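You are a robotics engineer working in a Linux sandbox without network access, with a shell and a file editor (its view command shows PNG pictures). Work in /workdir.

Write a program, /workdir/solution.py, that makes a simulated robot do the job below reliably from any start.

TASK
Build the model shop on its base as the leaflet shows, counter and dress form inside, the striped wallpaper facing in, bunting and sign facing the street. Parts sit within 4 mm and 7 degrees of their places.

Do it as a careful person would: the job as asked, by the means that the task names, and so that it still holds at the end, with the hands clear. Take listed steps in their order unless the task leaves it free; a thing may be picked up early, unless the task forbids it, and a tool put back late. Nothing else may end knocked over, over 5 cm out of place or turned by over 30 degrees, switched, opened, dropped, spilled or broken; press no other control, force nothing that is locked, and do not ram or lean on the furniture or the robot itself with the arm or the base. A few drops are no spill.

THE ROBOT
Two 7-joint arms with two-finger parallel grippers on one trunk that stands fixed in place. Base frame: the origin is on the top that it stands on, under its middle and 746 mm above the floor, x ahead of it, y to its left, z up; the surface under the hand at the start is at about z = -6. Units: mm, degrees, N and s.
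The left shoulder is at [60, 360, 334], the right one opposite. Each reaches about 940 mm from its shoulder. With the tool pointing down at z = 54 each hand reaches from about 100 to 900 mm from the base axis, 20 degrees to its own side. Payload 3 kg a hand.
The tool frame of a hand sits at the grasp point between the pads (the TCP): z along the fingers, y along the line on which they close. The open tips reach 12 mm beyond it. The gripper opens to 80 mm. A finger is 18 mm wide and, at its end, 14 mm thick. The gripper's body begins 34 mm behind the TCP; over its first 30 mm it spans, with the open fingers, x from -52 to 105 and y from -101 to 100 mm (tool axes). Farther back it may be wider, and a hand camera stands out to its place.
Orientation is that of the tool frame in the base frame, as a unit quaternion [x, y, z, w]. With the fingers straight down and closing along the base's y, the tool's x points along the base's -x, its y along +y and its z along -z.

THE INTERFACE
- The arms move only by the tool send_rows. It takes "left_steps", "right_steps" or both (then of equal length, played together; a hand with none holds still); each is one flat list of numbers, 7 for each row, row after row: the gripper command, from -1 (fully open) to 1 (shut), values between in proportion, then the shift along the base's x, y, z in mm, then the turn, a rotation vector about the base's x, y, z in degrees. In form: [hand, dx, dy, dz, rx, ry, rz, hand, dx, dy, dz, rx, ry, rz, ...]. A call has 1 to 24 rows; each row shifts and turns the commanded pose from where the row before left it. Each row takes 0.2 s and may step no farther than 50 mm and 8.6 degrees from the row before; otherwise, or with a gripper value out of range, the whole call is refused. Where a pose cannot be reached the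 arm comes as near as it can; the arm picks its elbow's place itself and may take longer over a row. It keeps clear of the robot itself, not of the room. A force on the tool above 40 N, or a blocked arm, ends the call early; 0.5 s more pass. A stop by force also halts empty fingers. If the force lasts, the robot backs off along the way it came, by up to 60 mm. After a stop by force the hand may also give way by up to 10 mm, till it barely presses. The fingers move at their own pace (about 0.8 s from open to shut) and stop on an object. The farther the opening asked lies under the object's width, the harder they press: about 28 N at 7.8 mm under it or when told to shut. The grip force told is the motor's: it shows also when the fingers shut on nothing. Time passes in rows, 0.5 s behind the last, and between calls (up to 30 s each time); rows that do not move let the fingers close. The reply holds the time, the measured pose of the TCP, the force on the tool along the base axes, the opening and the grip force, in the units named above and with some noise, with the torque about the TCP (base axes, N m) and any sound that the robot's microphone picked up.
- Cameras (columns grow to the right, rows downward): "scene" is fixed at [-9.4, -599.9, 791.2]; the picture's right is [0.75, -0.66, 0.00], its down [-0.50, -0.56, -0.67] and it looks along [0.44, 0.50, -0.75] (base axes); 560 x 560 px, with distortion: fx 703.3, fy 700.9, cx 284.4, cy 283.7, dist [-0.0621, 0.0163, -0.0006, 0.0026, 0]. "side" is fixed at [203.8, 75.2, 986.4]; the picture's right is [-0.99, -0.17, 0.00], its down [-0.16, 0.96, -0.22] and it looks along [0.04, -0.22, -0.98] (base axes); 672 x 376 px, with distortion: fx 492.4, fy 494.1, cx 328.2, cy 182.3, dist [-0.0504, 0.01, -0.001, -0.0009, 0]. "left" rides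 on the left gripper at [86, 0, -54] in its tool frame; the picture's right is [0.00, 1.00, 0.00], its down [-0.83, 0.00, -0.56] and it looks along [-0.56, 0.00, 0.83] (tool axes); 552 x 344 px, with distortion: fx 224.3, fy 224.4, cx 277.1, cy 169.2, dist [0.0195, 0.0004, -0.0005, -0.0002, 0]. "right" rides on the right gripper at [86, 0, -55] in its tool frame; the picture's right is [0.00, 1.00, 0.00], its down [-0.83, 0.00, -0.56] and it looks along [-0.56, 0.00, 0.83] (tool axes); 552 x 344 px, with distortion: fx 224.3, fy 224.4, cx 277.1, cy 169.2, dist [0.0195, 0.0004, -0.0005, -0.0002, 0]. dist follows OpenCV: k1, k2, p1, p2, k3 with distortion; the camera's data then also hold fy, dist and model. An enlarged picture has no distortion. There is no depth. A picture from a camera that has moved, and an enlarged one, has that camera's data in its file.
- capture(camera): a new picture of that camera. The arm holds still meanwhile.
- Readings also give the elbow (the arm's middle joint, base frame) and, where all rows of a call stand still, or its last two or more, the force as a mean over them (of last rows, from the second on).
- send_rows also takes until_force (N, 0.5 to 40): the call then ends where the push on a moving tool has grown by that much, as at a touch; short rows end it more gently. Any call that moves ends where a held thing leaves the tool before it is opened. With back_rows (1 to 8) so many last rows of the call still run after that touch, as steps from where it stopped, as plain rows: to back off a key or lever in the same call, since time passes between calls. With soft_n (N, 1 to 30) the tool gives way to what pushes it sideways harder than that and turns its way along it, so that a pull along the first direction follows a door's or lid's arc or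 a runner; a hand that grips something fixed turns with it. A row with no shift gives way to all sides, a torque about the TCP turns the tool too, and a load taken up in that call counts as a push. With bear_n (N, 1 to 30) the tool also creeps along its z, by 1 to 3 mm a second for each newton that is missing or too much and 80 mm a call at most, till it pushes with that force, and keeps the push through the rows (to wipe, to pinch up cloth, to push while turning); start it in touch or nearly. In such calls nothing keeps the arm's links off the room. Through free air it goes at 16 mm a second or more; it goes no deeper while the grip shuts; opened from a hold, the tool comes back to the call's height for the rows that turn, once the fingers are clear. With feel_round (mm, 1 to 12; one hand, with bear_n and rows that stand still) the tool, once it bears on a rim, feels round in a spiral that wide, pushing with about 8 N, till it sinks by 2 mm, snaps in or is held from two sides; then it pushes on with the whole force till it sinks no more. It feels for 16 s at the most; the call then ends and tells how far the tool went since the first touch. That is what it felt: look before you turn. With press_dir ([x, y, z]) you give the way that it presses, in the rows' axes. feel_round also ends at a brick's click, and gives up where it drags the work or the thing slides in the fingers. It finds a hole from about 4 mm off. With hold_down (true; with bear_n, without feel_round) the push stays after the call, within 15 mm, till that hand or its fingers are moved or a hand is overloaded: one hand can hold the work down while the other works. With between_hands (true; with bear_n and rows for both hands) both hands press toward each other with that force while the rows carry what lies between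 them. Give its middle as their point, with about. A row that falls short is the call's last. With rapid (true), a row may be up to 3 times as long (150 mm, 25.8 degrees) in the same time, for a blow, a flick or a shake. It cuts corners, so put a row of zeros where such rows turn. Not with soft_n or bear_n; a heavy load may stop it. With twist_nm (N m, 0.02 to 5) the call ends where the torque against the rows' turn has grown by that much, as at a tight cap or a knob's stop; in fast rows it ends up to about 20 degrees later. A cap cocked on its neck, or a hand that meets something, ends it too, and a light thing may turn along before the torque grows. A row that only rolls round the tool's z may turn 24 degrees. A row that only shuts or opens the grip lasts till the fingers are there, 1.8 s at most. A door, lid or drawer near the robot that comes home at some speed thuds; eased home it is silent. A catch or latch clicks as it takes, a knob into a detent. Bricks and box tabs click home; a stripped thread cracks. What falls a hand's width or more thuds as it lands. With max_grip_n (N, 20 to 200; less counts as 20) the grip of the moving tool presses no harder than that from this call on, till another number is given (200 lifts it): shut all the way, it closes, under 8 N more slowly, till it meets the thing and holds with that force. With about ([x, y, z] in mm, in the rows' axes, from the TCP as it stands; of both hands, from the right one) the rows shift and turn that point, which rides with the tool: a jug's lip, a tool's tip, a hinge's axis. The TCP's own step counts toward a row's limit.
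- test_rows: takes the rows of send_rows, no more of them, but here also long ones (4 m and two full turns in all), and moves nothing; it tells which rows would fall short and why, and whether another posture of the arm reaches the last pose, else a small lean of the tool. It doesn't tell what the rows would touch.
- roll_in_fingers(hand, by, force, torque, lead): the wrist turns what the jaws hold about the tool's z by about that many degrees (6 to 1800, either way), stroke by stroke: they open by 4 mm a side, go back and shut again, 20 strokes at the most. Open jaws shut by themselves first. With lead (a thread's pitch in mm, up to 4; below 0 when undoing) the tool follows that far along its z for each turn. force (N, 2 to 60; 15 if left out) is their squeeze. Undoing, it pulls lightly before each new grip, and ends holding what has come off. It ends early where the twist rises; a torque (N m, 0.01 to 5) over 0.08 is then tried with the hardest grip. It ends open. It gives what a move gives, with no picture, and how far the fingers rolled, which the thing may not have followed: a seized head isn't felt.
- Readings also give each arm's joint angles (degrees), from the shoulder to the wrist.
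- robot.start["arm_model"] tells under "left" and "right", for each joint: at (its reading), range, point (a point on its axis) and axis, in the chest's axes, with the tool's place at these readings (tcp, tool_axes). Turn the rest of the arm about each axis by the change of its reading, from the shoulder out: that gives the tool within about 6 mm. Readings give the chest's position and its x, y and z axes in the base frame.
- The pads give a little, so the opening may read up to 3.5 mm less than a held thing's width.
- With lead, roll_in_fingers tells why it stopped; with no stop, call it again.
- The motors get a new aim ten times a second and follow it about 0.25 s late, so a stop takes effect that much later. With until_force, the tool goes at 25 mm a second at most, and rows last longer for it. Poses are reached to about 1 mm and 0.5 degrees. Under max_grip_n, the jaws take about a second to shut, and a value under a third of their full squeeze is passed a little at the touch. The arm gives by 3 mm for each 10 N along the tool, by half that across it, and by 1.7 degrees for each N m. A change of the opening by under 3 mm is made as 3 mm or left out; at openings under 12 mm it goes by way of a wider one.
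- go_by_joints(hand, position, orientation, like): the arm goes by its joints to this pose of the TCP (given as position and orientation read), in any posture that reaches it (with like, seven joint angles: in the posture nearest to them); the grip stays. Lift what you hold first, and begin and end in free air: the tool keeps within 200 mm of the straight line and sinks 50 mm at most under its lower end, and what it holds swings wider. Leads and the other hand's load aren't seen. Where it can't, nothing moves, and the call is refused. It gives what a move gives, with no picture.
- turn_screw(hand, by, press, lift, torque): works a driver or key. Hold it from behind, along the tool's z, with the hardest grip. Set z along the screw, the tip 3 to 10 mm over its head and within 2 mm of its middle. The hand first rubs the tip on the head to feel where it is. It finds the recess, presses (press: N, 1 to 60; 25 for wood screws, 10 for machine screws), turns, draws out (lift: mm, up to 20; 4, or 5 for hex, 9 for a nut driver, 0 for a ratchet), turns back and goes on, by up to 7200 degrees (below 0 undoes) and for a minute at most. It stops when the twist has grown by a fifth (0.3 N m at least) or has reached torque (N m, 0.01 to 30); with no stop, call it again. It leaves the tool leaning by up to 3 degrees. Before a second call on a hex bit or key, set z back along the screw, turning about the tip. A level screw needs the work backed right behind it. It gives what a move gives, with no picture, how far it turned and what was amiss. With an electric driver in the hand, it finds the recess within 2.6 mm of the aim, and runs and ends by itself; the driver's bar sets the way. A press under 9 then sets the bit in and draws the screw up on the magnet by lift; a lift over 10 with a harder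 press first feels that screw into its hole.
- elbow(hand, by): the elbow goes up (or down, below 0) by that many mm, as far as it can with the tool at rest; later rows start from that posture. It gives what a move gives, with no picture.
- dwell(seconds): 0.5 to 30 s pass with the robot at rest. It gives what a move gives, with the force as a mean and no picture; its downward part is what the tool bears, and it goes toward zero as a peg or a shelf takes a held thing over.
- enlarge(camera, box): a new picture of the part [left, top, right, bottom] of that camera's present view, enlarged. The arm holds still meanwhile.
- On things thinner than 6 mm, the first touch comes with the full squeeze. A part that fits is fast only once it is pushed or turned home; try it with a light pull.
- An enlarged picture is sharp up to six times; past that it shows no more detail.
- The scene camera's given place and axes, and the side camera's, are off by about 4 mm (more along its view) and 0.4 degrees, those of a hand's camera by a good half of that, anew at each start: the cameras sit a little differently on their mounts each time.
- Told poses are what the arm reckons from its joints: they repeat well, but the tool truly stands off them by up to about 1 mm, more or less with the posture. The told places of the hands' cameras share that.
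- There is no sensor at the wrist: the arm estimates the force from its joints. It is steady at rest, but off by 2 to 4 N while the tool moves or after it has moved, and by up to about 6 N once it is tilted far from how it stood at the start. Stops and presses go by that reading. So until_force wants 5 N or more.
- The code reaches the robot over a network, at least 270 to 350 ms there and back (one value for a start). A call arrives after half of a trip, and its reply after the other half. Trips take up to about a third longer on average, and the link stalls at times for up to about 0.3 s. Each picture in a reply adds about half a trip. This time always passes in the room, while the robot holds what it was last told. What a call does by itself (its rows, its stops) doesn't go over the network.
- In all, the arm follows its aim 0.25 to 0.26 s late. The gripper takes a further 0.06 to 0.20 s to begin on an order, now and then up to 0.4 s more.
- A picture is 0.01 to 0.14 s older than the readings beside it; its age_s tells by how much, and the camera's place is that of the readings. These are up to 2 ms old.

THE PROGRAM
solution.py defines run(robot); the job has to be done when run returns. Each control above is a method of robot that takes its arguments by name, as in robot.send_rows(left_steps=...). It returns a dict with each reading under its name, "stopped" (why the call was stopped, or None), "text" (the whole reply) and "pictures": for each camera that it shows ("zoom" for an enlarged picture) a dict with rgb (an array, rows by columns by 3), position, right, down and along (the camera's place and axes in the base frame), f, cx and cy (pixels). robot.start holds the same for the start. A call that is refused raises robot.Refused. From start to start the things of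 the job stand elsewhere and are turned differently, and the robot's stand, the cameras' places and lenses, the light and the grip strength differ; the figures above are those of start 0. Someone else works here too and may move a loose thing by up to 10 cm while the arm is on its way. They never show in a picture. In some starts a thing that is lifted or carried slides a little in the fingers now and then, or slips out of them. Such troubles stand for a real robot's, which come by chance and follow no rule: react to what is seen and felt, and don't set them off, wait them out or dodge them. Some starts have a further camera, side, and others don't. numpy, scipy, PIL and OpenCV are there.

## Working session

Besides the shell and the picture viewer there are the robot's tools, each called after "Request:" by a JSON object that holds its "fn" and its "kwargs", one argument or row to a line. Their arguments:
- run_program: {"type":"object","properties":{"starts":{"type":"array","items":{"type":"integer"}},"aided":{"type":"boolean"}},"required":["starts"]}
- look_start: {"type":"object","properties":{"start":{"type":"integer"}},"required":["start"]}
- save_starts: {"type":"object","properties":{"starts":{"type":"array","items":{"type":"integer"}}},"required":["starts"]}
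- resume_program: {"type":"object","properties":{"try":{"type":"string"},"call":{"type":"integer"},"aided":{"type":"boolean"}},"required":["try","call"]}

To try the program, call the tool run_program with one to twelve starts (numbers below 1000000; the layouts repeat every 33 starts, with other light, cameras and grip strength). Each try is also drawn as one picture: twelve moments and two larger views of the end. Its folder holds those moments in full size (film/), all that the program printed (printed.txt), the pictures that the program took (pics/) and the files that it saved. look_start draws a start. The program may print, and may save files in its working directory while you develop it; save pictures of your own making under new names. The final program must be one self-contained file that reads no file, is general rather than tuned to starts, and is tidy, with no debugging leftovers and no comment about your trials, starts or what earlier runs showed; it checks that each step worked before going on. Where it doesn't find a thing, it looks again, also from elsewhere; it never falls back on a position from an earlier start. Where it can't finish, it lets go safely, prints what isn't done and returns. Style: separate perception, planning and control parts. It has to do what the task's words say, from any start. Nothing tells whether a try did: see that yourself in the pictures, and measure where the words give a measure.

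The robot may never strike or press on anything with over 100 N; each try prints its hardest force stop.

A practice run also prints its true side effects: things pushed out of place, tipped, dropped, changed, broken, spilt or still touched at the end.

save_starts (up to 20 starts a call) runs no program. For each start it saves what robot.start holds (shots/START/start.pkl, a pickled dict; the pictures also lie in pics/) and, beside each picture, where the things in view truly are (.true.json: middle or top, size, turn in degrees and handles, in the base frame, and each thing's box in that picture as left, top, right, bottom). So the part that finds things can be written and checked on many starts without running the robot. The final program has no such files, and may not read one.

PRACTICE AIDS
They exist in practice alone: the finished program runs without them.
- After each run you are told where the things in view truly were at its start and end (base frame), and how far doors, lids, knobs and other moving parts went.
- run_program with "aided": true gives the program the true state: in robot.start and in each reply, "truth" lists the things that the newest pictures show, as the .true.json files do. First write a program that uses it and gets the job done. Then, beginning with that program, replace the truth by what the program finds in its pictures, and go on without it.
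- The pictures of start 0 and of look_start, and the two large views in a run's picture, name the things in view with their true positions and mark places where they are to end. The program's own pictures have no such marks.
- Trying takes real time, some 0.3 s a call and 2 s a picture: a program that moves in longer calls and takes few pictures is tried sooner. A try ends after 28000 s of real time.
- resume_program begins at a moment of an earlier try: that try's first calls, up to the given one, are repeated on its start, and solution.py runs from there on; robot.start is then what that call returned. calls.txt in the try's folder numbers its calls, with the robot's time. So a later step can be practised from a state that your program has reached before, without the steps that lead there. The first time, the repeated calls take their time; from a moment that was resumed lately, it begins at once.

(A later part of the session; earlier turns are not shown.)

```bash
cd /workdir && cat dev/src/60_rig* dev/src/65_motion* dev/src/70_eyes*
```

```text
# =============================================================================
# Control
# =============================================================================

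class Trouble(Exception):
    """A step did not go as planned."""


class OutOfReach(Trouble):
    """The robot would not go where a plan wanted it."""


class Lost(Trouble):
    """A thing is not where it was believed to be."""

    def __init__(self, thing):
        super().__init__(f"the {thing.name} is not where it was")
        self.thing = thing


class Blocked(Trouble):
    """A held part did not go home."""

    def __init__(self, part):
        super().__init__(f"the {part.name} does not go home")
        self.part = part


class Rig:
    """The robot's controls, in poses and postures. aim is the pose that each hand was last told."""

    def __init__(self, robot):
        self.robot, self.reply = robot, robot.start
        self.aim = {hand: self.pose(hand) for hand in OTHER}
        self.opening = {hand: 80.0 for hand in OTHER}
        self.mount = {hand: np.zeros(6) for hand in OTHER}
        self.lens = {hand: Picture(robot.start["pictures"][hand], self.mount[hand]) for hand in OTHER}
        self.camera_in_tool = {hand: inverse(self.aim[hand]) @ self.lens[hand].told for hand in OTHER}

    def pose(self, hand):
        T = pose(*self.reply[hand + "_position"])
        T[:3, :3] = Rotation.from_quat(self.reply[hand + "_orientation"]).as_matrix()
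        return T

    def joints(self, hand):
        return np.array(self.reply[hand + "_joint angles"])

    def width(self, hand):
        return self.reply[hand + "_width"]

    def force(self, hand):
        return np.array(self.reply[hand + "_contact_force"])

    def body(self, hand):
        """Blocks that cover this arm with its hand, and the fixed parts of the robot."""
        links = BALL_LINK <= 6
        balls = np.c_[arm_balls(hand, self.joints(hand))[links], BALL_RADIUS[links]]
        cubes = Boxes.spanning(*[np.add.outer(ball[:3], (-ball[3], ball[3])) for ball in balls])
        return cubes + hand_boxes(self.width(hand)).moved(self.pose(hand)) + COLUMNS

    def steps(self, hand, rows):
        return {hand + "_steps": [float(value) for row in rows for value in (1 - self.opening[hand] / 40, *row)]}

    def change_to(self, hand, T):
        return np.r_[(T - self.aim[hand])[:3, 3], turn_between(self.aim[hand], T)]

    def move(self, hand, T, step=30.0, touch=None, bear=None):
        """Go straight to T in rows of this length; with touch, stop at that force. Tells whether it was stopped."""
        options = {name: force for name, force in (("until_force", touch), ("bear_n", bear)) if force}
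        start, change = self.aim[hand], self.change_to(hand, T)
        count = int(max(norm(change[:3]) / step, norm(change[3:]) / min(8, step / 2))) + 1
        for done in range(0, count, 24):
            rows = self.steps(hand, [change / count] * min(24, count - done))
            self.reply = self.robot.send_rows(**rows, **options)
            if self.reply["stopped"]:
                now = self.pose(hand)
                gone = change * (np.r_[(now - start)[:3, 3], turn_between(start, now)] @ change) / (change @ change + 1e-9)
                on_line = pose(*(start[:3, 3] + gone[:3]), *gone[3:]) @ shifted(start, -start[:3, 3])
                self.aim[hand] = on_line if "row's line" in self.reply["stopped"] else now
                return True
        self.aim[hand] = T if norm((T - self.pose(hand))[:3, 3]) < 6 else self.pose(hand)
        return False

    def require_reach(self, hand, T):
        rows = self.steps(hand, [self.change_to(hand, T) / 6] * 6)
        text = self.robot.test_rows(**rows)["text"]
        if "fall short" in text:
            note("UNREACHED", text)  #DBG
            raise OutOfReach(f"the {hand} hand does not reach {T[:3, 3].round()}")

    def set_opening(self, hand, opening):
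        self.opening[hand] = float(np.clip(opening, 0, 80))
        self.reply = self.robot.send_rows(**self.steps(hand, np.zeros((3, 6))))
        return self.width(hand)

    def go(self, hand, joints):
        """One move by the joints; tells whether the arm got there."""
        T = tool_pose(hand, joints)
        try:
            self.reply = self.robot.go_by_joints(
                hand=hand, position=T[:3, 3].tolist(), like=joints.tolist(),
                orientation=Rotation.from_matrix(T[:3, :3]).as_quat().tolist())
        except self.robot.Refused:
            return False
        self.aim[hand] = self.pose(hand) if self.reply["stopped"] else T
        return not self.reply["stopped"]

    def enlarge(self, hand, box):
        reply = self.robot.enlarge(camera=hand, box=[int(round(edge)) for edge in box])
        picture = Picture(reply["pictures"]["zoom"], self.mount[hand])
        picture.tool = picture.told @ inverse(self.camera_in_tool[hand])
        picture.robot = finger_outline(self.width(hand)).moved(picture.tool) + self.body(OTHER[hand])
        return picture

    def look(self, hand, points=None, least=1.0, most=5.0):
        """A picture of the hand's camera round the points, enlarged by a factor between least and most."""
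        lens = self.lens[hand]
        low, high = np.zeros(2), lens.size
        if points is not None:
            pixels = lens.pixels(apply(inverse(self.pose(hand) @ self.camera_in_tool[hand]), points))
            low, high = np.clip([pixels.min(0) - 5, pixels.max(0) + 5], 0, lens.size)
        half = lens.size / 2 * np.clip(((high - low) / lens.size).max(), 1 / most, 1 / least)
        middles = itertools.product(*([(a + b) / 2] if b - a < 2.2 * h else [a + h, b - h]
                                      for a, b, h in zip(low, high, half)))
        tiles = [self.enlarge(hand, (*(middle - half), *(middle + half)))
                 for middle in np.clip(list(middles), half, lens.size - half)]
        return stitched(tiles) if len(tiles) > 1 else tiles[0]

EMPTY_WIDTH = 1.2


class Mover:
    """Moves the arms through the free space of the world."""

    def __init__(self, rig, world):
        self.rig, self.world = rig, world

    def space(self, hand):
        world, part = self.world, self.world.held(hand)
        return Space(hand, world.clutter([part]) + world.floor(), self.rig.joints(OTHER[hand]),
                     hand_boxes(self.rig.width(hand)), part and part.box().moved(part.hold.pose))

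    def check_load(self, hand):
        """Keep track of what the hand holds, and notice when it has left the fingers."""
        part = self.world.held(hand)
        if part:
            part.pose = self.rig.pose(hand) @ part.hold.pose
            if self.rig.width(hand) < EMPTY_WIDTH:
                part.hold, part.pose = None, pose(*part.middle[:2], self.world.table)
                raise Lost(part)

    def go(self, hand, goal):
        """Take the arm to a posture along a free route."""
        for attempt in range(4):
            start = self.rig.joints(hand)
            if np.abs(start - goal).max() < 1:
                return
            route = self.space(hand).route(start, goal, attempt)
            if route is None:
                continue
            hops = []
            for a, b in zip([start] + route, route):
                count = int(travel(a, b) * (attempt + 1) / 110) + 1
                hops += list(np.linspace(a, b, count + 1)[1:])
            arrived = all(self.rig.go(hand, hop) for hop in hops)
            self.check_load(hand)
            if arrived:
                return
        raise OutOfReach(f"there is no free way for the {hand} arm")

    def park(self, hand, rest=None):
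        """Take an arm out of the other one's way."""
        rest = RESTS[hand][0] if rest is None else rest
        if np.abs(self.rig.joints(hand) - rest).max() > 15:
            try:
                self.go(hand, rest)
            except OutOfReach:
                self.go(OTHER[hand], RESTS[OTHER[hand]][0])
                self.go(hand, rest)

    def rise(self, hand, z):
        now = self.rig.aim[hand]
        if now[2, 3] < z:
            self.rig.move(hand, shifted(now, (z - now[2, 3]) * UP))



WIDE = (5, 3, 2, 1.2, 0.7, 0.5)
NARROW = WIDE[2:]
TABLE = np.array([(20, -660), (620, 320)])
# (hand, x, y, heading) of the looks straight down that together cover the table.
STATIONS = [("left", 300, 70, 0), ("left", 330, -170, 0), ("right", 380, -330, 0), ("right", 270, -590, -20)]
# (heading, lean, distance) of views.
CALIBRATION_VIEWS = [(-135, -30, 170), (-90, 0, 290), (-20, -30, 300), (20, 5, 190), (90, -30, 170), (135, 0, 220)]
WIDE_VIEWS = [(-100, -12, 330), (0, -25, 330), (100, -12, 330)]
CLOSE_VIEWS = [(-115, 0, 240), (0, 0, 240), (115, 0, 240)]
SURE = 0.72


class Eyes:
    """Takes pictures with the hands' cameras and keeps the world up to date."""

    def __init__(self, rig, world, planner, mover):
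        self.rig, self.world, self.planner, self.mover = rig, world, planner, mover
        self.calibrated = set()
        self.station_shifts = itertools.cycle([(0, 0, 0), (60, 40, -70), (-40, -40, 60)])

    def aim(self, hand, points, *wishes, hiders=Boxes.spanning()):
        """Point a hand's camera at the points; tells whether it could."""
        rig = self.rig
        posture = self.planner.view(hand, np.atleast_2d(points), wishes, hiders + rig.body(OTHER[hand]),
                                    rig.joints(OTHER[hand]), rig.joints(hand))
        if posture is None:
            return False
        try:
            self.mover.go(hand, posture)
        except OutOfReach:
            return False
        return True

    def overview(self):
        """Pictures of the whole table, each time from other places."""
        pictures, shift = [], next(self.station_shifts)
        for hand, *station in STATIONS:
            x, y, heading = np.add(station, shift)
            if not self.world.held(hand):
                self.mover.park(OTHER[hand])
                if self.aim(hand, (x, y, 0), (heading, -CAMERA_TILT, 430)):
                    pictures.append(self.rig.look(hand, least=1.9))
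        return pictures

    def look_round(self, points, views, least=1.0, hiders=Boxes.spanning()):
        """Pictures of the points from several sides, by the nearer free hand as far as it reaches."""
        pictures = {}
        for hand in sorted(OTHER, reverse=bool(points[:, 1].mean() < -120)):
            if len(pictures) < len(views) and not self.world.held(hand):
                self.mover.park(OTHER[hand])
                for view in views:
                    if view not in pictures and self.aim(hand, points, view, hiders=hiders):
                        pictures[view] = self.rig.look(hand, points, least)
        return list(pictures.values())

    def survey(self):
        """Find the kit, calibrate the cameras on its base, and map what else is on the table."""
        world, pictures = self.world, self.overview()
        if not self.calibrated:
            self.find_base(pictures)
        for hand in sorted(set(OTHER) - self.calibrated, reverse=True):
            self.calibrate(hand)
        finder = Finder(world, pictures)
        for thing in sorted(world.things.values(), key=lambda thing: -norm(thing.shape.half)):
            if thing.pose is None:
                sightings = finder.upright(thing, TABLE)
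                best, second, *_ = [*map(first, sightings), 0, 0]
                note("sighted", thing.name, best, second, truth_miss(replace(thing, pose=sightings[0][1]), pictures[0]) if sightings else "")  #DBG
                if best > max(SURE, second + 0.2):
                    world.move(thing, sightings[0][1])
                elif not self.examine(thing, sightings):
                    raise Lost(thing)
        covered = covered_cells([Evidence(picture, world.table, world.others() + ROBOT_FEET) for picture in pictures],
                                world.table)
        world.backdrop, world.strays = backdrop(leaflet_bands(covered)), stray_blocks(covered, world.table)
        world.room = ndimage.distance_transform_edt(~covered) * CELL
        HOOK("survey", self, pictures)  #DBG

    def find_base(self, pictures):
        """Find the base and its rough size, in single pictures since the cameras do not yet agree."""
        world, found = self.world, []
        for scale, picture in itertools.product((0.95, 1.0, 1.05), pictures[1:3]):
            world.set_scale(scale)
            found += [(merit, T, scale) for merit, T in Finder(world, [picture]).upright(world.base, TABLE)]
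        if not found:
            raise Trouble("the base is not to be seen")
        _, world.base.pose, scale = max(found, key=first)
        world.set_scale(scale)

    def calibrate(self, hand):
        world, base = self.world, self.world.base
        self.mover.park(OTHER[hand])
        pictures = [self.rig.look(hand, base.corners()) for view in CALIBRATION_VIEWS
                    if self.aim(hand, base.corners(), view)]
        twin = copy.copy(base)
        if not pictures or fit_mount(twin, pictures, 0.003 if self.calibrated else 0.03).share < 0.75:
            raise Trouble(f"the {hand} camera does not show the base clearly")
        base.pose = twin.pose
        note("calibrated", hand, len(pictures), twin.scale, self.rig.mount[hand], truth_miss(twin, pictures[0]))  #DBG
        world.set_scale(twin.scale)
        world.table = base.at(z=-BASE_HEIGHT)[2, 3]
        self.calibrated.add(hand)

    def search(self, thing):
        """Find a thing anew: round where it was, or else all over the table."""
        world = self.world
        if thing.pose is not None:
            area = thing.middle[:2] + np.array([[-140], [140]])
            points = np.array([(x, y, world.table + 20) for x, y in itertools.product(*area.T)])
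            finder = Finder(world, self.look_round(points, WIDE_VIEWS, least=1.9))
            HOOK("wide", self, finder.pictures, thing, area)  #DBG
            if self.examine(thing, finder.anyhow(thing, area)):
                return
        finder = Finder(world, self.overview())
        HOOK("all", self, finder.pictures, thing, TABLE)  #DBG
        if not self.examine(thing, finder.anyhow(thing, TABLE, 800000)):
            raise Lost(thing)

    def examine(self, thing, sightings):
        """Look closely at the places of the best sightings, and keep the first that holds. Tells whether one did."""
        world, visited = self.world, []
        for _, T in sightings:
            twin = replace(thing, pose=T)
            if len(visited) < 4 and all(norm(twin.middle - place) > 15 for place in visited):
                visited.append(twin.middle)
                tall = blocks(part for part in world.parts if part is not thing and part.carrier)
                finder = Finder(world, self.look_round(twin.corners(15), CLOSE_VIEWS, hiders=tall[:0 if thing.shape.holes else None]))
                area = twin.middle[:2] + np.array([[-15], [15]])
                HOOK("close", self, finder.pictures, thing, area)  #DBG
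                for merit, T in finder.anyhow(thing, area, 60000)[:1]:
                    note("examined", thing.name, merit, replace(thing, pose=T).tilt, truth_miss(replace(thing, pose=T), finder.pictures[0]))  #DBG
                    if merit > SURE and isinstance(thing, Part):
                        world.lodge(thing, settled(thing.shape, finder.facing(thing, T) if thing.printed else T))
                    elif merit > SURE:
                        world.move(thing, T)
                    if merit > SURE:
                        return True
        return False

    def locate(self, thing, pictures, reaches):
        """Correct the place and turn of a resting thing by the pictures, and take along what stands in it."""
        world, twin = self.world, copy.copy(thing)
        fit = fit_standing(twin, pictures, world.blockers(thing), reaches)
        shot(twin, pictures[-1], world.blockers(thing), fit)  #DBG
        if fit.worst_share < 0.4:
            raise Lost(thing)
        world.move(thing, slid(thing.pose, *fit.values[[0, 1, 5]]))

    def sight(self, hand, thing, reaches, earlier=()):
        """Correct the pose of a thing in a hand's view, by way of the board that it stands in."""
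        board = self.world.board_under(thing)
        picture = self.rig.look(hand, board.corners(6))
        self.locate(board, [*earlier, picture], reaches)
        return picture

    def confirm(self, part, pictures):
        """Check that a part is where it is believed to be, as far as the pictures show it."""
        shares = []
        for picture in pictures:
            twin = copy.copy(part)
            fit = fit_pose(twin, [picture], (0.5, 0.5, 0.8, 2, 2, 1), self.world.blockers(part), WIDE[1:], part.pose)
            if sum(map(len, fit.met)) > 25:
                shot(twin, picture, self.world.blockers(part), fit)  #DBG
                shares.append(fit.worst_share * (norm(twin.middle - part.middle) < 4))
        note("confirm", part.name, max(shares, default=-1.0))  #DBG
        if max(shares, default=1) < 0.42:
            raise Lost(part)

    def review(self):
        """Look at the shop from all sides, and check each part that was seated."""
        world = self.world
        pictures = self.look_round(np.r_[world.base.corners(), world.base.corners() + 110 * UP], CLOSE_VIEWS)
        for picture in pictures:
            self.align(picture, world.base)
        for part in world.parts:
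            if part.placed:
                self.confirm(part, pictures)

    def align(self, picture, board, *more):
        """Take the arm's own error out of a picture, by the board in it and in more pictures from the same place."""
        twin = copy.copy(board)
        fit = fit_standing(twin, [picture, *more], self.world.blockers(board), WIDE)
        note("  aligned", fit.values, fit.share)  #DBG
        if fit.share > 0.55:
            picture.told = board.pose @ inverse(twin.pose) @ picture.told

    def refit_hold(self, part, tool, picture, sigmas, reaches, **guesses):
        part.pose, blockers = tool @ part.hold.pose, self.world.blockers(part)
        fit = fit_held(part, tool, picture, sigmas, blockers, reaches, **guesses)
        shot(part, picture, blockers, fit)  #DBG
        if picture.tool is not tool: note("inspected", fit.share, (part.pose - tool @ part.hold.pose)[:3, 3], turn_between(tool @ part.hold.pose, part.pose))  #DBG
        if fit.share > 0.42:
            part.hold.pose = inverse(tool) @ part.pose
        part.pose = tool @ part.hold.pose

    def check_hold(self, part, reaches):
        """See how a part sits in the fingers. A panel shows its edge alone, which tells nothing along its face."""
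        hand, shape = part.hold.hand, part.shape
        self.mover.check_load(hand)
        picture = self.rig.look(hand, part.corners(12))
        side_on = not shape.flat and not blindness(picture.tool, part.pose, self.world.clutter([part]))
        sigmas = (0, 0.4, 0, 0.3, 0, 0.5) if shape.flat else (1.2, 0.4, 0.7 * side_on, 0.3, 3 if side_on else 0.5, 0.5)
        self.refit_hold(part, picture.tool, picture, sigmas, reaches, sags=range(0, 13, 3) if side_on else [0])
        return picture

    def inspect(self, part, board=None, swings=(0, -10, 10, -25, 25)):
        """Have the other hand's camera see from the side how a held part hangs, and stands to a board."""
        rig, hand = self.rig, part.hold.hand
        self.mover.check_load(hand)
        watcher, tool = OTHER[hand], rig.pose(hand)
        back, across = rig.joints(watcher), np.degrees(np.arctan2(tool[1, 1], tool[0, 1]))
        wishes = [(across, 30, 260), (across + 180, 30, 260)]
        if part.tilt > 30:
            wishes += [(heading, 15, 260) for heading in (-90, 0, 90)]
        if not self.aim(watcher, part.corners(), *wishes, hiders=self.world.blockers(part)):
            note("NOVIEW")  #DBG
            return
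        picture = rig.look(watcher, part.corners(max(swings)), most=6)
        if board:
            self.align(picture, board, rig.look(watcher, board.corners(6)))
        self.refit_hold(part, tool, picture, (3, 0.2, 3, 0.2, 6, 0), WIDE, sags=(0, -6, 6, 12, 18), swings=swings)
        self.mover.go(watcher, back)
```

```bash
cd /workdir && cat dev/src/75_hands* dev/src/80_job* dev/tw.py
```

```text
TOUCH = 6.0
PUSH = 12.0
SEATED = 2.5
# Where a part is tried on its hole, one after the other: the arm finds its aim to half a millimetre only.
POKES = [0.3 * np.sqrt(max(k - 1, 0)) * np.array([np.cos(2.4 * k), np.sin(2.4 * k)]) for k in range(20)]


def require_grip(part, grip):
    slip = part.hold.pose @ grip
    if norm(slip[:3, 3]) > 6 or norm(turn_between(np.eye(4), slip)) > 6:
        raise Trouble(f"the {part.name} has slid in the fingers")


class Hands:
    """Takes parts up, puts them down and slides things over the table."""

    def __init__(self, rig, world, planner, mover, eyes):
        self.rig, self.world, self.planner, self.mover, self.eyes = rig, world, planner, mover, eyes
        self.way_out = {}

    def arrive(self, access):
        self.mover.park(OTHER[access.hand], access.rest)
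        self.mover.go(access.hand, access.above)
        self.way_out[access.hand] = self.rig.aim[access.hand]

    def withdraw(self):
        """Take a hand that is at the work back, the way it came."""
        while self.way_out:
            hand, above = self.way_out.popitem()
            start = self.rig.aim[hand]
            way = (above - start)[:3, 3]
            self.rig.move(hand, shifted(start, unit(way) * min(norm(way), 15)), step=4)
            self.rig.move(hand, shifted(start, way), step=20)
            self.mover.check_load(hand)

    def let_go(self, hand, width):
        self.rig.set_opening(hand, width + RELEASE_SPARE)
        if part := self.world.held(hand):
            part.hold = None

    def approach(self, part, plan):
        """Bring the fingers down to a part, looking at it on the way."""
        rig, hand = self.rig, plan.pick.hand
        rig.set_opening(hand, plan.width and plan.width + PICK_SPARE)
        self.arrive(plan.pick)
        rig.require_reach(hand, part.pose @ plan.grip)
        pictures = [self.eyes.sight(hand, part, WIDE)]
        for height in (40, 0):
            if rig.move(hand, shifted(part.pose @ plan.grip, unit(plan.pick.lift) * height), 20, None if height else 8):
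                raise Lost(part)
            if part.carrier:
                pictures.append(rig.look(hand, part.corners(6)))
            pictures.append(self.eyes.sight(hand, part, WIDE[1:], pictures[-1:]))
        rig.move(hand, part.pose @ plan.grip, step=2)

    def touch_down(self, hand):
        self.rig.move(hand, shifted(self.rig.aim[hand], -6 * UP), 1, TOUCH)

    def shut(self, part, plan):
        """Close the fingers on a part; gives how it is then held."""
        hand = plan.pick.hand
        width = self.rig.set_opening(hand, 0)
        note("shut", width, plan.width, self.rig.force(hand))  #DBG
        if not max(plan.width - 5, EMPTY_WIDTH) < width < plan.width + 2:
            self.let_go(hand, max(width, plan.width))
            raise Lost(part)
        return Hold(hand, inverse(self.rig.pose(hand)) @ part.pose, plan.width)

    def pick(self, part, plan):
        self.approach(part, plan)
        if part.shape.flat and abs(part.pose[2, 1]) > 0.99:
            self.touch_down(plan.pick.hand)
        part.hold, part.carrier = self.shut(part, plan), None
        note("lift")  #DBG
        self.withdraw()

    def hand_over(self, part, plan):
        """Let the other hand take a held part."""
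        rig, giver, taker, before = self.rig, part.hold.hand, plan.pick.hand, copy.copy(part.hold)
        rig.set_opening(taker, plan.width + PICK_SPARE)
        self.mover.park(taker)
        self.mover.rise(giver, 240)
        self.mover.go(giver, plan.pick.rest)
        self.eyes.inspect(part, swings=sorted(range(-90, 91, 15), key=abs) if part.shape.flat else (0, -15, 15, -30, 30))
        require_grip(part, inverse(before.pose))
        self.arrive(plan.pick)
        rig.require_reach(taker, part.pose @ plan.grip)
        for back in (70, 30, 0):
            if rig.move(taker, part.pose @ plan.grip @ pose(z=-back), 5, 8):
                raise Trouble(f"the {taker} hand meets the {part.name} too early")
            self.mover.check_load(giver)
            self.eyes.refit_hold(part, rig.pose(giver), rig.look(taker, part.corners(12)), (1, 1, 1, 1, 3, 1), WIDE)
        rig.move(taker, part.pose @ plan.grip, 2, 8)
        part.hold = self.shut(part, plan)
        self.let_go(giver, before.width)
        self.way_out = {giver: rig.aim[giver] @ pose(z=-STANDOFF)}
        self.withdraw()

    def put(self, part, plan):
        """Lower a held part onto its goal, and let it go once it is home."""
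        rig, hand, goal = self.rig, plan.place.hand, plan.goal
        board = goal.support and self.world.board_under(goal.support)

        def tool_at(height, beside=(0, 0)):
            return goal.pose(0) @ pose(*beside, height, rz=plan.turn) @ inverse(part.hold.pose)

        def height():
            self.mover.check_load(hand)
            return (part.pose - goal.pose(0))[2, 3]

        def look(reaches, from_side=False):
            picture = self.eyes.check_hold(part, reaches)
            if board:
                self.eyes.sight(hand, board, reaches, [picture])
            if from_side:
                self.eyes.inspect(part, board)
            require_grip(part, plan.grip)

        blind = not part.shape.flat and blindness(tool_at(0), goal.pose(0), self.planner.surroundings(part)[0])
        self.arrive(plan.place)
        look(WIDE, from_side=not board)
        rig.require_reach(hand, tool_at(0))
        rig.move(hand, tool_at(height(), (0, goal.sidestep)))
        self.way_out[hand] = tool_at(height())
        for gap, step in ((25, 5), (5, 2.5)):
            if rig.move(hand, tool_at(goal.entry + gap, (0, goal.sidestep)), step, 8):
                note("blocked at", height())  #DBG
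                raise Blocked(part)
        for count, beside in enumerate(POKES if board else POKES[:1]):
            if count:
                rig.move(hand, shifted(rig.aim[hand], (goal.entry + 3 - height()) * UP), 2.5)
            if count % 5 == 3 or not count:
                look(NARROW, from_side=count or blind and board)
            rig.move(hand, tool_at(goal.entry + 3, beside), 2, 8)
            rig.move(hand, tool_at(-4, beside), 1, TOUCH)
            note("pushed", count, TOUCH, height(), (inverse(goal.pose(0)) @ part.pose)[:2, 3])  #DBG
            if 1 < height() < goal.entry - SEATED:
                rig.move(hand, shifted(rig.aim[hand], -(height() + 5) * UP), 1.2, PUSH)
                note("pushed", count, PUSH, height(), (inverse(goal.pose(0)) @ part.pose)[:2, 3])  #DBG
            if height() < SEATED:
                break
        if abs(height()) > SEATED * (1 if board else 2):
            raise Blocked(part)
        if isinstance(board, Part):
            self.centre(hand, board)
        self.let_go(hand, plan.width)
        part.pose, part.carrier = goal.pose(plan.turn), goal.support and goal.support.name
        self.withdraw()
        self.eyes.sight(hand, part, WIDE)
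        self.eyes.confirm(part, [rig.look(hand, part.corners(8))])

    def centre(self, hand, roof):
        """Draw the roof back over its seat by the part in hand, since the walls sway in their slots."""
        seat = self.world.seated_pose(roof)
        home = slid(roof.pose, *(seat - roof.pose)[:2, 3], turn_between(roof.pose, seat)[2])
        note("centre", (home - roof.pose)[:2, 3], turn_between(roof.pose, home)[2])  #DBG
        self.rig.move(hand, home @ inverse(roof.pose) @ self.rig.aim[hand], 1, TOUCH)
        self.world.move(roof, home)

    def slide(self, slide, plan, handle=None):
        """Draw a thing along its way, by a handle or else with the finger tips pressed on its top."""
        rig, hand, thing = self.rig, plan.pick.hand, slide.thing
        self.approach(handle or thing, plan)
        if handle:
            self.shut(handle, plan)
        else:
            self.touch_down(hand)
        start = rig.aim[hand]
        lift = (self.way_out[hand] - start)[2, 3] * UP
        for T in slide.way[1:]:
            if rig.move(hand, T @ inverse(slide.way[0]) @ start, 5, touch=handle and 20, bear=None if handle else 8):
                break
        self.world.move(thing, shifted(rig.aim[hand], (start - rig.aim[hand])[2, 3] * UP) @ inverse(start) @ thing.pose)
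        self.let_go(hand, plan.width)
        self.way_out[hand] = shifted(rig.aim[hand], lift)
        self.withdraw()


# =============================================================================
# The job
# =============================================================================

ATTEMPTS = 10
AWKWARD = 9.0


class Builder:
    def __init__(self, robot):
        self.rig, self.world = Rig(robot), World()
        self.planner = Planner(self.world)
        self.mover = Mover(self.rig, self.world)
        self.eyes = Eyes(self.rig, self.world, self.planner, self.mover)
        self.hands = Hands(self.rig, self.world, self.planner, self.mover, self.eyes)
        self.refusals = 0

    def build(self):
        """Take the leaflet's steps in their order; gives what stood in the way of those that failed."""
        for hand in OTHER:
            self.mover.rise(hand, 380)
        if trouble := self.insist(self.eyes.survey):
            return [trouble]
        troubles = []
        for part in self.world.parts:
            if part.shape is ROOF:
                troubles.append(self.insist(self.check, part))
            troubles.append(self.insist(self.fit, part))
            if part.hold:
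                self.insist(self.put_away, part)
            if part.shape is COUNTER and part.placed:
                self.insist(self.make_room, part)
        return list(filter(None, troubles + [self.insist(self.check)]))

    def insist(self, step, *arguments):
        """Take a step again and again, each time after seeing what stood in its way; gives the last trouble."""
        trouble, self.refusals = None, 0
        for _ in range(ATTEMPTS):
            try:
                self.hands.withdraw()
                if isinstance(trouble, Lost) and not getattr(trouble.thing, "hold", None):
                    self.eyes.search(trouble.thing)
                if isinstance(trouble, Blocked):
                    self.eyes.inspect(trouble.part)
                step(*arguments)
                return None
            except Trouble as caught:
                note("TROUBLE", caught)  #DBG
                trouble = caught
                self.refusals += isinstance(trouble, OutOfReach)
        return trouble

    def choose(self, plans, part):
        """The best of the plans, or a later one for each that the robot has refused."""
        if not plans:
            raise Trouble(f"no hand has a way to move the {part.name}")
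        return plans[self.refusals % len(plans)]

    def carry(self, part, plans):
        plan = self.choose(plans, part)
        note("====", part.name, plan.place.hand, plan.cost, "lean", np.degrees(np.arcsin(-plan.grip[2, 0])), "to", plan.goal.support and plan.goal.support.name)  #DBG
        if not part.hold:
            self.hands.pick(part, plan)
        HOOK("carry", self, part, plan)  #DBG
        self.hands.put(part, plan)

    def slide(self, slide, handle=None):
        thing = slide.thing
        swept = Boxes(slide.way @ thing.box().poses, np.repeat(thing.box().halves, len(slide.way), 0))
        for part in slide.blockers:
            self.carry(part, self.planner.set_aside(part, swept))
        slide.blockers = []
        note("==== slide", thing.name, (slide.way[-1] - slide.way[0])[:2, 3], turn_between(slide.way[0], slide.way[-1])[2])  #DBG
        self.hands.slide(slide, self.choose(self.planner.pulls(slide, handle), thing), handle)
        self.eyes.search(thing)

    def stopovers(self, part):
        """Ways to set a part down where it can be taken anew."""
        return self.planner.plans(part, self.world.berth(part)) if part.berth else self.planner.set_aside(part)

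    def fit(self, part):
        """Seat a part: by way of a better place, or of the other hand, where it has to be taken differently."""
        planner, world, moved = self.planner, self.world, False
        for _ in range(5):
            if part.placed:
                return
            plans = [] if part.hold and self.refusals % 2 else planner.plans(part, world.seat(part))
            awkward = not plans or plans[0].cost > AWKWARD and part.loose
            if awkward and not moved and (ways := self.stopovers(part)):
                self.carry(part, ways)
                moved = True
            elif awkward and not moved and part.shape is ROOF and part.loose and (slide := planner.roof_slide(part)):
                self.slide(slide)
                moved = True
            elif plans:
                self.carry(part, plans)
            elif part.hold:
                plan = self.choose(planner.handovers(part), part)
                note("==== handover", part.name, plan.pick.hand, plan.cost)  #DBG
                self.hands.hand_over(part, plan)
            else:
                plan = self.choose(planner.rescues(part), part)
                note("==== rescue", part.name, plan.pick.hand, plan.cost, plan.width, plan.grip[:3, 3])  #DBG
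                self.hands.pick(part, plan)
        raise Trouble(f"the {part.name} does not get to its seat")

    def check(self, next_part=None):
        """See that the parts before the next one are still seated, and seat again any that were found not to be."""
        for part in itertools.takewhile(lambda part: part is not next_part, self.world.parts):
            self.fit(part)
        self.eyes.review()

    def put_away(self, part):
        if part.hold:
            self.carry(part, self.stopovers(part))

    def make_room(self, handle):
        """Slide the base to where all seats are in reach, and clear away parts that the shop would hem in."""
        if slide := self.planner.base_slide(handle):
            self.slide(slide, handle)
        for part in self.planner.hemmed_in():
            if ways := self.planner.set_aside(part):
                self.carry(part, ways)


def run(robot):
    robot = Spy(robot)  #DBG
    builder = Builder(robot)
    for trouble in builder.build():
        print(f"Not done: {trouble}.")
    builder.hands.withdraw()
    report(builder, robot)  #DBG
# development only: fill a World from the truth
def fill_world(W,T,leaf_x=None):
    by={}
    for t in T: by.setdefault(t['name'],[]).append(t)
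    b=by['shop base'][0]; s=b['size'][0]/190; W.set_scale(s); W.table=b['foot_top_z'][0]
    P=lambda t,z=None: pose(t['centre'][0],t['centre'][1],W.table if z is None else z,rz=t['yaw'])
    W.base.pose=P(b,W.table+14*s)
    lw=by['long shop wall'][0]; W.rack.pose=P(lw,W.table+14*s)@pose(0,-90*s,0)
    for n,m in {'stand':'dress form stand','counter':'shop counter','roof':'shop roof','chimney':'chimney','dress form':'dress form'}.items():
        if m in by: W.things[n].pose=P(by[m][0])
    for n,t in zip(['left pot','middle pot'],by.get('rose pot',[])): W.things[n].pose=P(t)
    for p in W.parts:
        if p.berth: p.pose=W.rack.at(*p.berth);p.carrier='rack'
    l=by.get('shop leaflet')
    if l:
        l=l[0]; F=pose(l['centre'][0],l['centre'][1],W.table,rz=l['yaw']+90)@pose(-l['size'][1]/2)
    else: F=pose(leaf_x,-200,W.table)
    W.backdrop=Boxes.spanning((0,200,-1500,1500,-30,305)).moved(F@pose(ry=31))+backdrop([])
import pickle
def keep(name,p,png=True):
    if png: cv2.imwrite(name+'.png',p.rgb[::-1,::-1,::-1])
    pickle.dump({k:v for k,v in p.__dict__.items() if k in('tool','mount','rgb','focal','centre','size','told')}|{'rb':(p.robot.poses.astype('f'),p.robot.halves)},open(name+'.pkl','wb'))
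def fetch(f):
    p=Picture.__new__(Picture);p.__dict__.update(pickle.load(open(f,'rb')));return fix(p)
def fix(p):
    p.robot=Boxes(*p.rb) if hasattr(p,'rb') else finger_outline(p.opening).moved(p.tool)+COLUMNS;return p
def say(rig,h,tag=''):
    r=rig.reply;print(tag,'t',r['time'],h,r[h+'_position'],'F',r[h+'_contact_force'],'T',r[h+'_wrist_torque'],'w',r[h+'_width'],r[h+'_gripper_force'],r['stopped'],[l for l in r['text'].split('\n') if not l.startswith(('left_','right_','chest','time','left joints','right joints','truth'))])
def draw(things,p,blockers=None,gain=.7,k=1,reach=None):
    im=(255*(p.rgb/255)**gain).astype(np.uint8)
    if k!=1: im=cv2.resize(im,None,fx=k,fy=k,interpolation=cv2.INTER_CUBIC)
    for t in things:
        e=visible_edges(t,p,blockers)
        if not len(e): continue
        u,n,d=normals_in_picture(t,p,e);f,_,w,_=match_edges(t,p,e,.5)
        good=w*(np.abs(dot(f-u,n))/d<2.5*np.hypot(.11,.4/d))
        for a,g in zip(u,good): cv2.circle(im,tuple(int(round(x)) for x in ((a+.5)*k-.5)*16),int(1.1*16),(0,255,0) if g>.5 else (0,255,255) if g>0 else (255,0,0),-1,cv2.LINE_AA,4)
    return im[::-1,::-1]
class Spy:
    """logs refusals and gathers the truth"""
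    def __init__(s,robot): s.r=robot;s.seen={};s.start=robot.start;s.Refused=robot.Refused;s.last={};s.note(robot.start)
    def note(s,r):
        for t in r.get('truth',[]): s.seen[t['name'],tuple(t['centre'])]=t
        if r.get('truth'):
            s.last=r['truth'];A=LOG.setdefault('all',{})
            for n in {t['name'] for t in s.last}:
                new=[t for t in s.last if t['name']==n];old=[k for k in A if k[0]==n]
                if len(new)<len(old): old=[min(old,key=lambda k:norm(np.subtract(k[1],t['centre']))) for t in new]
                for k in set(old): del A[k]
                for t in new: A[n,tuple(t['centre'])]=t
            LOG['truth']=list(A.values())
    def __getattr__(s,k):
        f=getattr(s.r,k)
        def g(**a):
            try: r=f(**a)
            except s.Refused as e: note('REFUSED',k,{x:np.round(v,1).tolist() if isinstance(v,list) else v for x,v in a.items()},e);raise
            if k in('enlarge','capture'): s.note(r)
            LOG['t']=r.get('time',LOG['t'])
            if k in('send_rows','go_by_joints'):
                x=[l for l in r['text'].split('\n') if l and not l.startswith(('left_','right_','chest','time','left joints','right joints','truth'))]
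                if r['stopped'] or any('ound' in l for l in x): note('  REPLY',k,[l[:36] if 'as much as was asked' in l else l for l in x])
            if k=='go_by_joints':
                e=np.abs(np.array(r[a['hand']+'_joint angles'])-a['like']).max()
                if e>6 or r['stopped']: note('GO off',e,r['stopped'],np.round(a['like']),r[a['hand']+'_joint angles'])
            if k=='send_rows' and 'out of reach' in r['text']: note('SHORT',[l for l in r['text'].split('\n') if 'out of reach' in l])
            return r
        return g
np.set_printoptions(suppress=True,precision=2,linewidth=200)
LOG={'n':0,'t':0,'f':None,'pics':True,'all':{}}
def note(*a):
    if LOG['f'] is None: LOG['f']=open('log.txt','w')
    print(f"{LOG['t']:6.0f}",*[round(float(x),3) if isinstance(x,(float,np.floating)) else x for x in a],file=LOG['f'],flush=True)
def shot(thing,p,blockers,fit):
    LOG['n']+=1;name=f"{LOG['n']:03d}_{thing.name.replace(' ','_')}"
    note('  fit',name,f'{fit.worst_share:.2f}/{sum(map(len,fit.met))}',fit.values,'true-est',truth_miss(thing,p))
    d={k:v for k,v in p.__dict__.items() if k in('tool','mount','focal','centre','size','told')}|{'rb':(p.robot.poses.astype('f'),p.robot.halves)}
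    if not hasattr(p,'file'): p.file=name+'.jpg';cv2.imwrite(p.file,p.rgb[::-1,::-1,::-1],[cv2.IMWRITE_JPEG_QUALITY,96,cv2.IMWRITE_JPEG_SAMPLING_FACTOR,cv2.IMWRITE_JPEG_SAMPLING_FACTOR_444])
    pickle.dump((name,p.file,d,thing.name,thing.pose,thing.scale,None if blockers is None else (blockers.poses,blockers.halves)),open('shots.pkl','ab'))
def shots(run):
    f=open(run+'/shots.pkl','rb');out={};W=World()
    while True:
        try: name,file,d,n,P,s,b=pickle.load(f)
        except EOFError: return out
        p=Picture.__new__(Picture);p.__dict__.update(d);fix(p);p.rgb=np.ascontiguousarray(cv2.imread(run+'/'+file)[::-1,::-1,::-1]);p.file=file
        import copy;t=copy.copy(W.things[n]);t.pose=P;t.scale=s;out[int(name[:3])]=(t,p,None if b is None else Boxes(*b))

NAMES={'stand':'dress form stand','counter':'shop counter','roof':'shop roof','chimney':'chimney','dress form':'dress form','base':'shop base','rack':'wall rack','long wall':'long shop wall','left wall':'short shop wall','right wall':'short shop wall','window':'window panel','gate':'gate panel','sign':'shop sign','lamp':'street lamp','left pot':'rose pot','middle pot':'rose pot'}
def truth_miss(thing,p):
    c=thing.at(z=(thing.shape.top+thing.shape.bottom)/2)[:3,3];T=[t for t in LOG.get('truth',[]) if t['name']==NAMES[thing.name]]
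    if not T: return ''
    t=min(T,key=lambda t:norm(t['centre']-c));d=(t['centre']-c)
    return f"{d.round(1)} tilt {t['tilt']}"+(f" !!! tool {(d@p.tool[:3,:3]).round(1)}" if norm(d)>3 else '')
def slim(p):
    return {k:v for k,v in p.__dict__.items() if k in('tool','mount','focal','centre','size','told')}|{'rb':(p.robot.poses.astype('f'),p.robot.halves),'jpg':cv2.imencode('.jpg',p.rgb,[cv2.IMWRITE_JPEG_QUALITY,97,cv2.IMWRITE_JPEG_SAMPLING_FACTOR,cv2.IMWRITE_JPEG_SAMPLING_FACTOR_444])[1]}
def unslim(d):
    p=Picture.__new__(Picture);p.__dict__.update(d);p.rgb=cv2.imdecode(d['jpg'],1);return fix(p)
def state(W):
    return dict(table=W.table,scale=W.base.scale,room=W.room.astype('f2'),bd=(W.backdrop.poses,W.backdrop.halves),st=(W.strays.poses,W.strays.halves),
      things={n:(t.pose,getattr(t,'carrier',None),t.hold and (t.hold.hand,t.hold.pose,t.hold.width) if isinstance(t,Part) else None) for n,t in W.things.items()})
def unstate(d,W=None):
    W=W or World();W.table=d['table'];W.set_scale(d['scale']);W.room=d['room'].astype(float);W.backdrop=Boxes(*d['bd']);W.strays=Boxes(*d['st'])
    for n,(P,c,h) in d['things'].items():
        t=W.things[n];t.pose=P
        if isinstance(t,Part): t.carrier=c;t.hold=h and Hold(*h)
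    return W
def HOOK(kind,*a):
    if kind=='carry': return DROP(*a)
    eyes,pics,*more=a;LOG['k']=LOG.get('k',0)+1;note('  saved',LOG['k'],kind)
    pickle.dump(dict(kind=kind,world=state(eyes.world),pics=[slim(p) for p in pics],name=more and more[0].name,area=more and more[1],truth=list(LOG['all'].values())),open(f"look{LOG['k']:02d}.pkl",'wb'))
def DROP(*a): pass
def look(f):
    d=pickle.load(open(f,'rb'));W=unstate(d['world']);return W,[unslim(p) for p in d['pics']],d['name'] and W.things[d['name']],d
def report(b,robot):
    W=b.world
    if not robot.start.get('truth'): return
    try:
        b.mover.park('right');robot.seen.clear()
        for hd in (90,-90):
            b.eyes.aim('left',W.base.at(z=30)[:3,3],(yaw_of(W.base.pose)+hd,0,300));keep(f'end{hd}',b.rig.look('left',W.base.corners(60)))
    except Trouble as e: note('report',e)
    T=list(robot.seen.values());t=[t for t in T if t['name']=='shop base'][0];s=W.base.scale
    B=pose(*t['centre'],rz=t['yaw'])@pose(z=7*s);V=World();V.set_scale(s);V.base.pose=B;bad=[]
    for p in V.parts:
        p.pose=V.seated_pose(p);c=p.at(z=p.shape.top/2)[:3,3];C=[t for t in T if t['name']==NAMES[p.name]]
        if not C: note('END',p.name,'unseen');continue
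        t=min(C,key=lambda t:norm(t['centre']-c));d=(t['centre']-c)@B[:3,:3];dy=min(abs(wrap(t['yaw']-yaw_of(B)-a)) for a in p.turns)*(not p.shape.round)
        note('END',p.name,d.round(1),t['tilt'],dy)
        if norm(d)>2.6 or t['tilt']>4 or dy>4: bad.append((p.name,d.round(1).tolist(),t['tilt'],round(dy)))
    print('t',LOG['t'],'BAD',bad)
```

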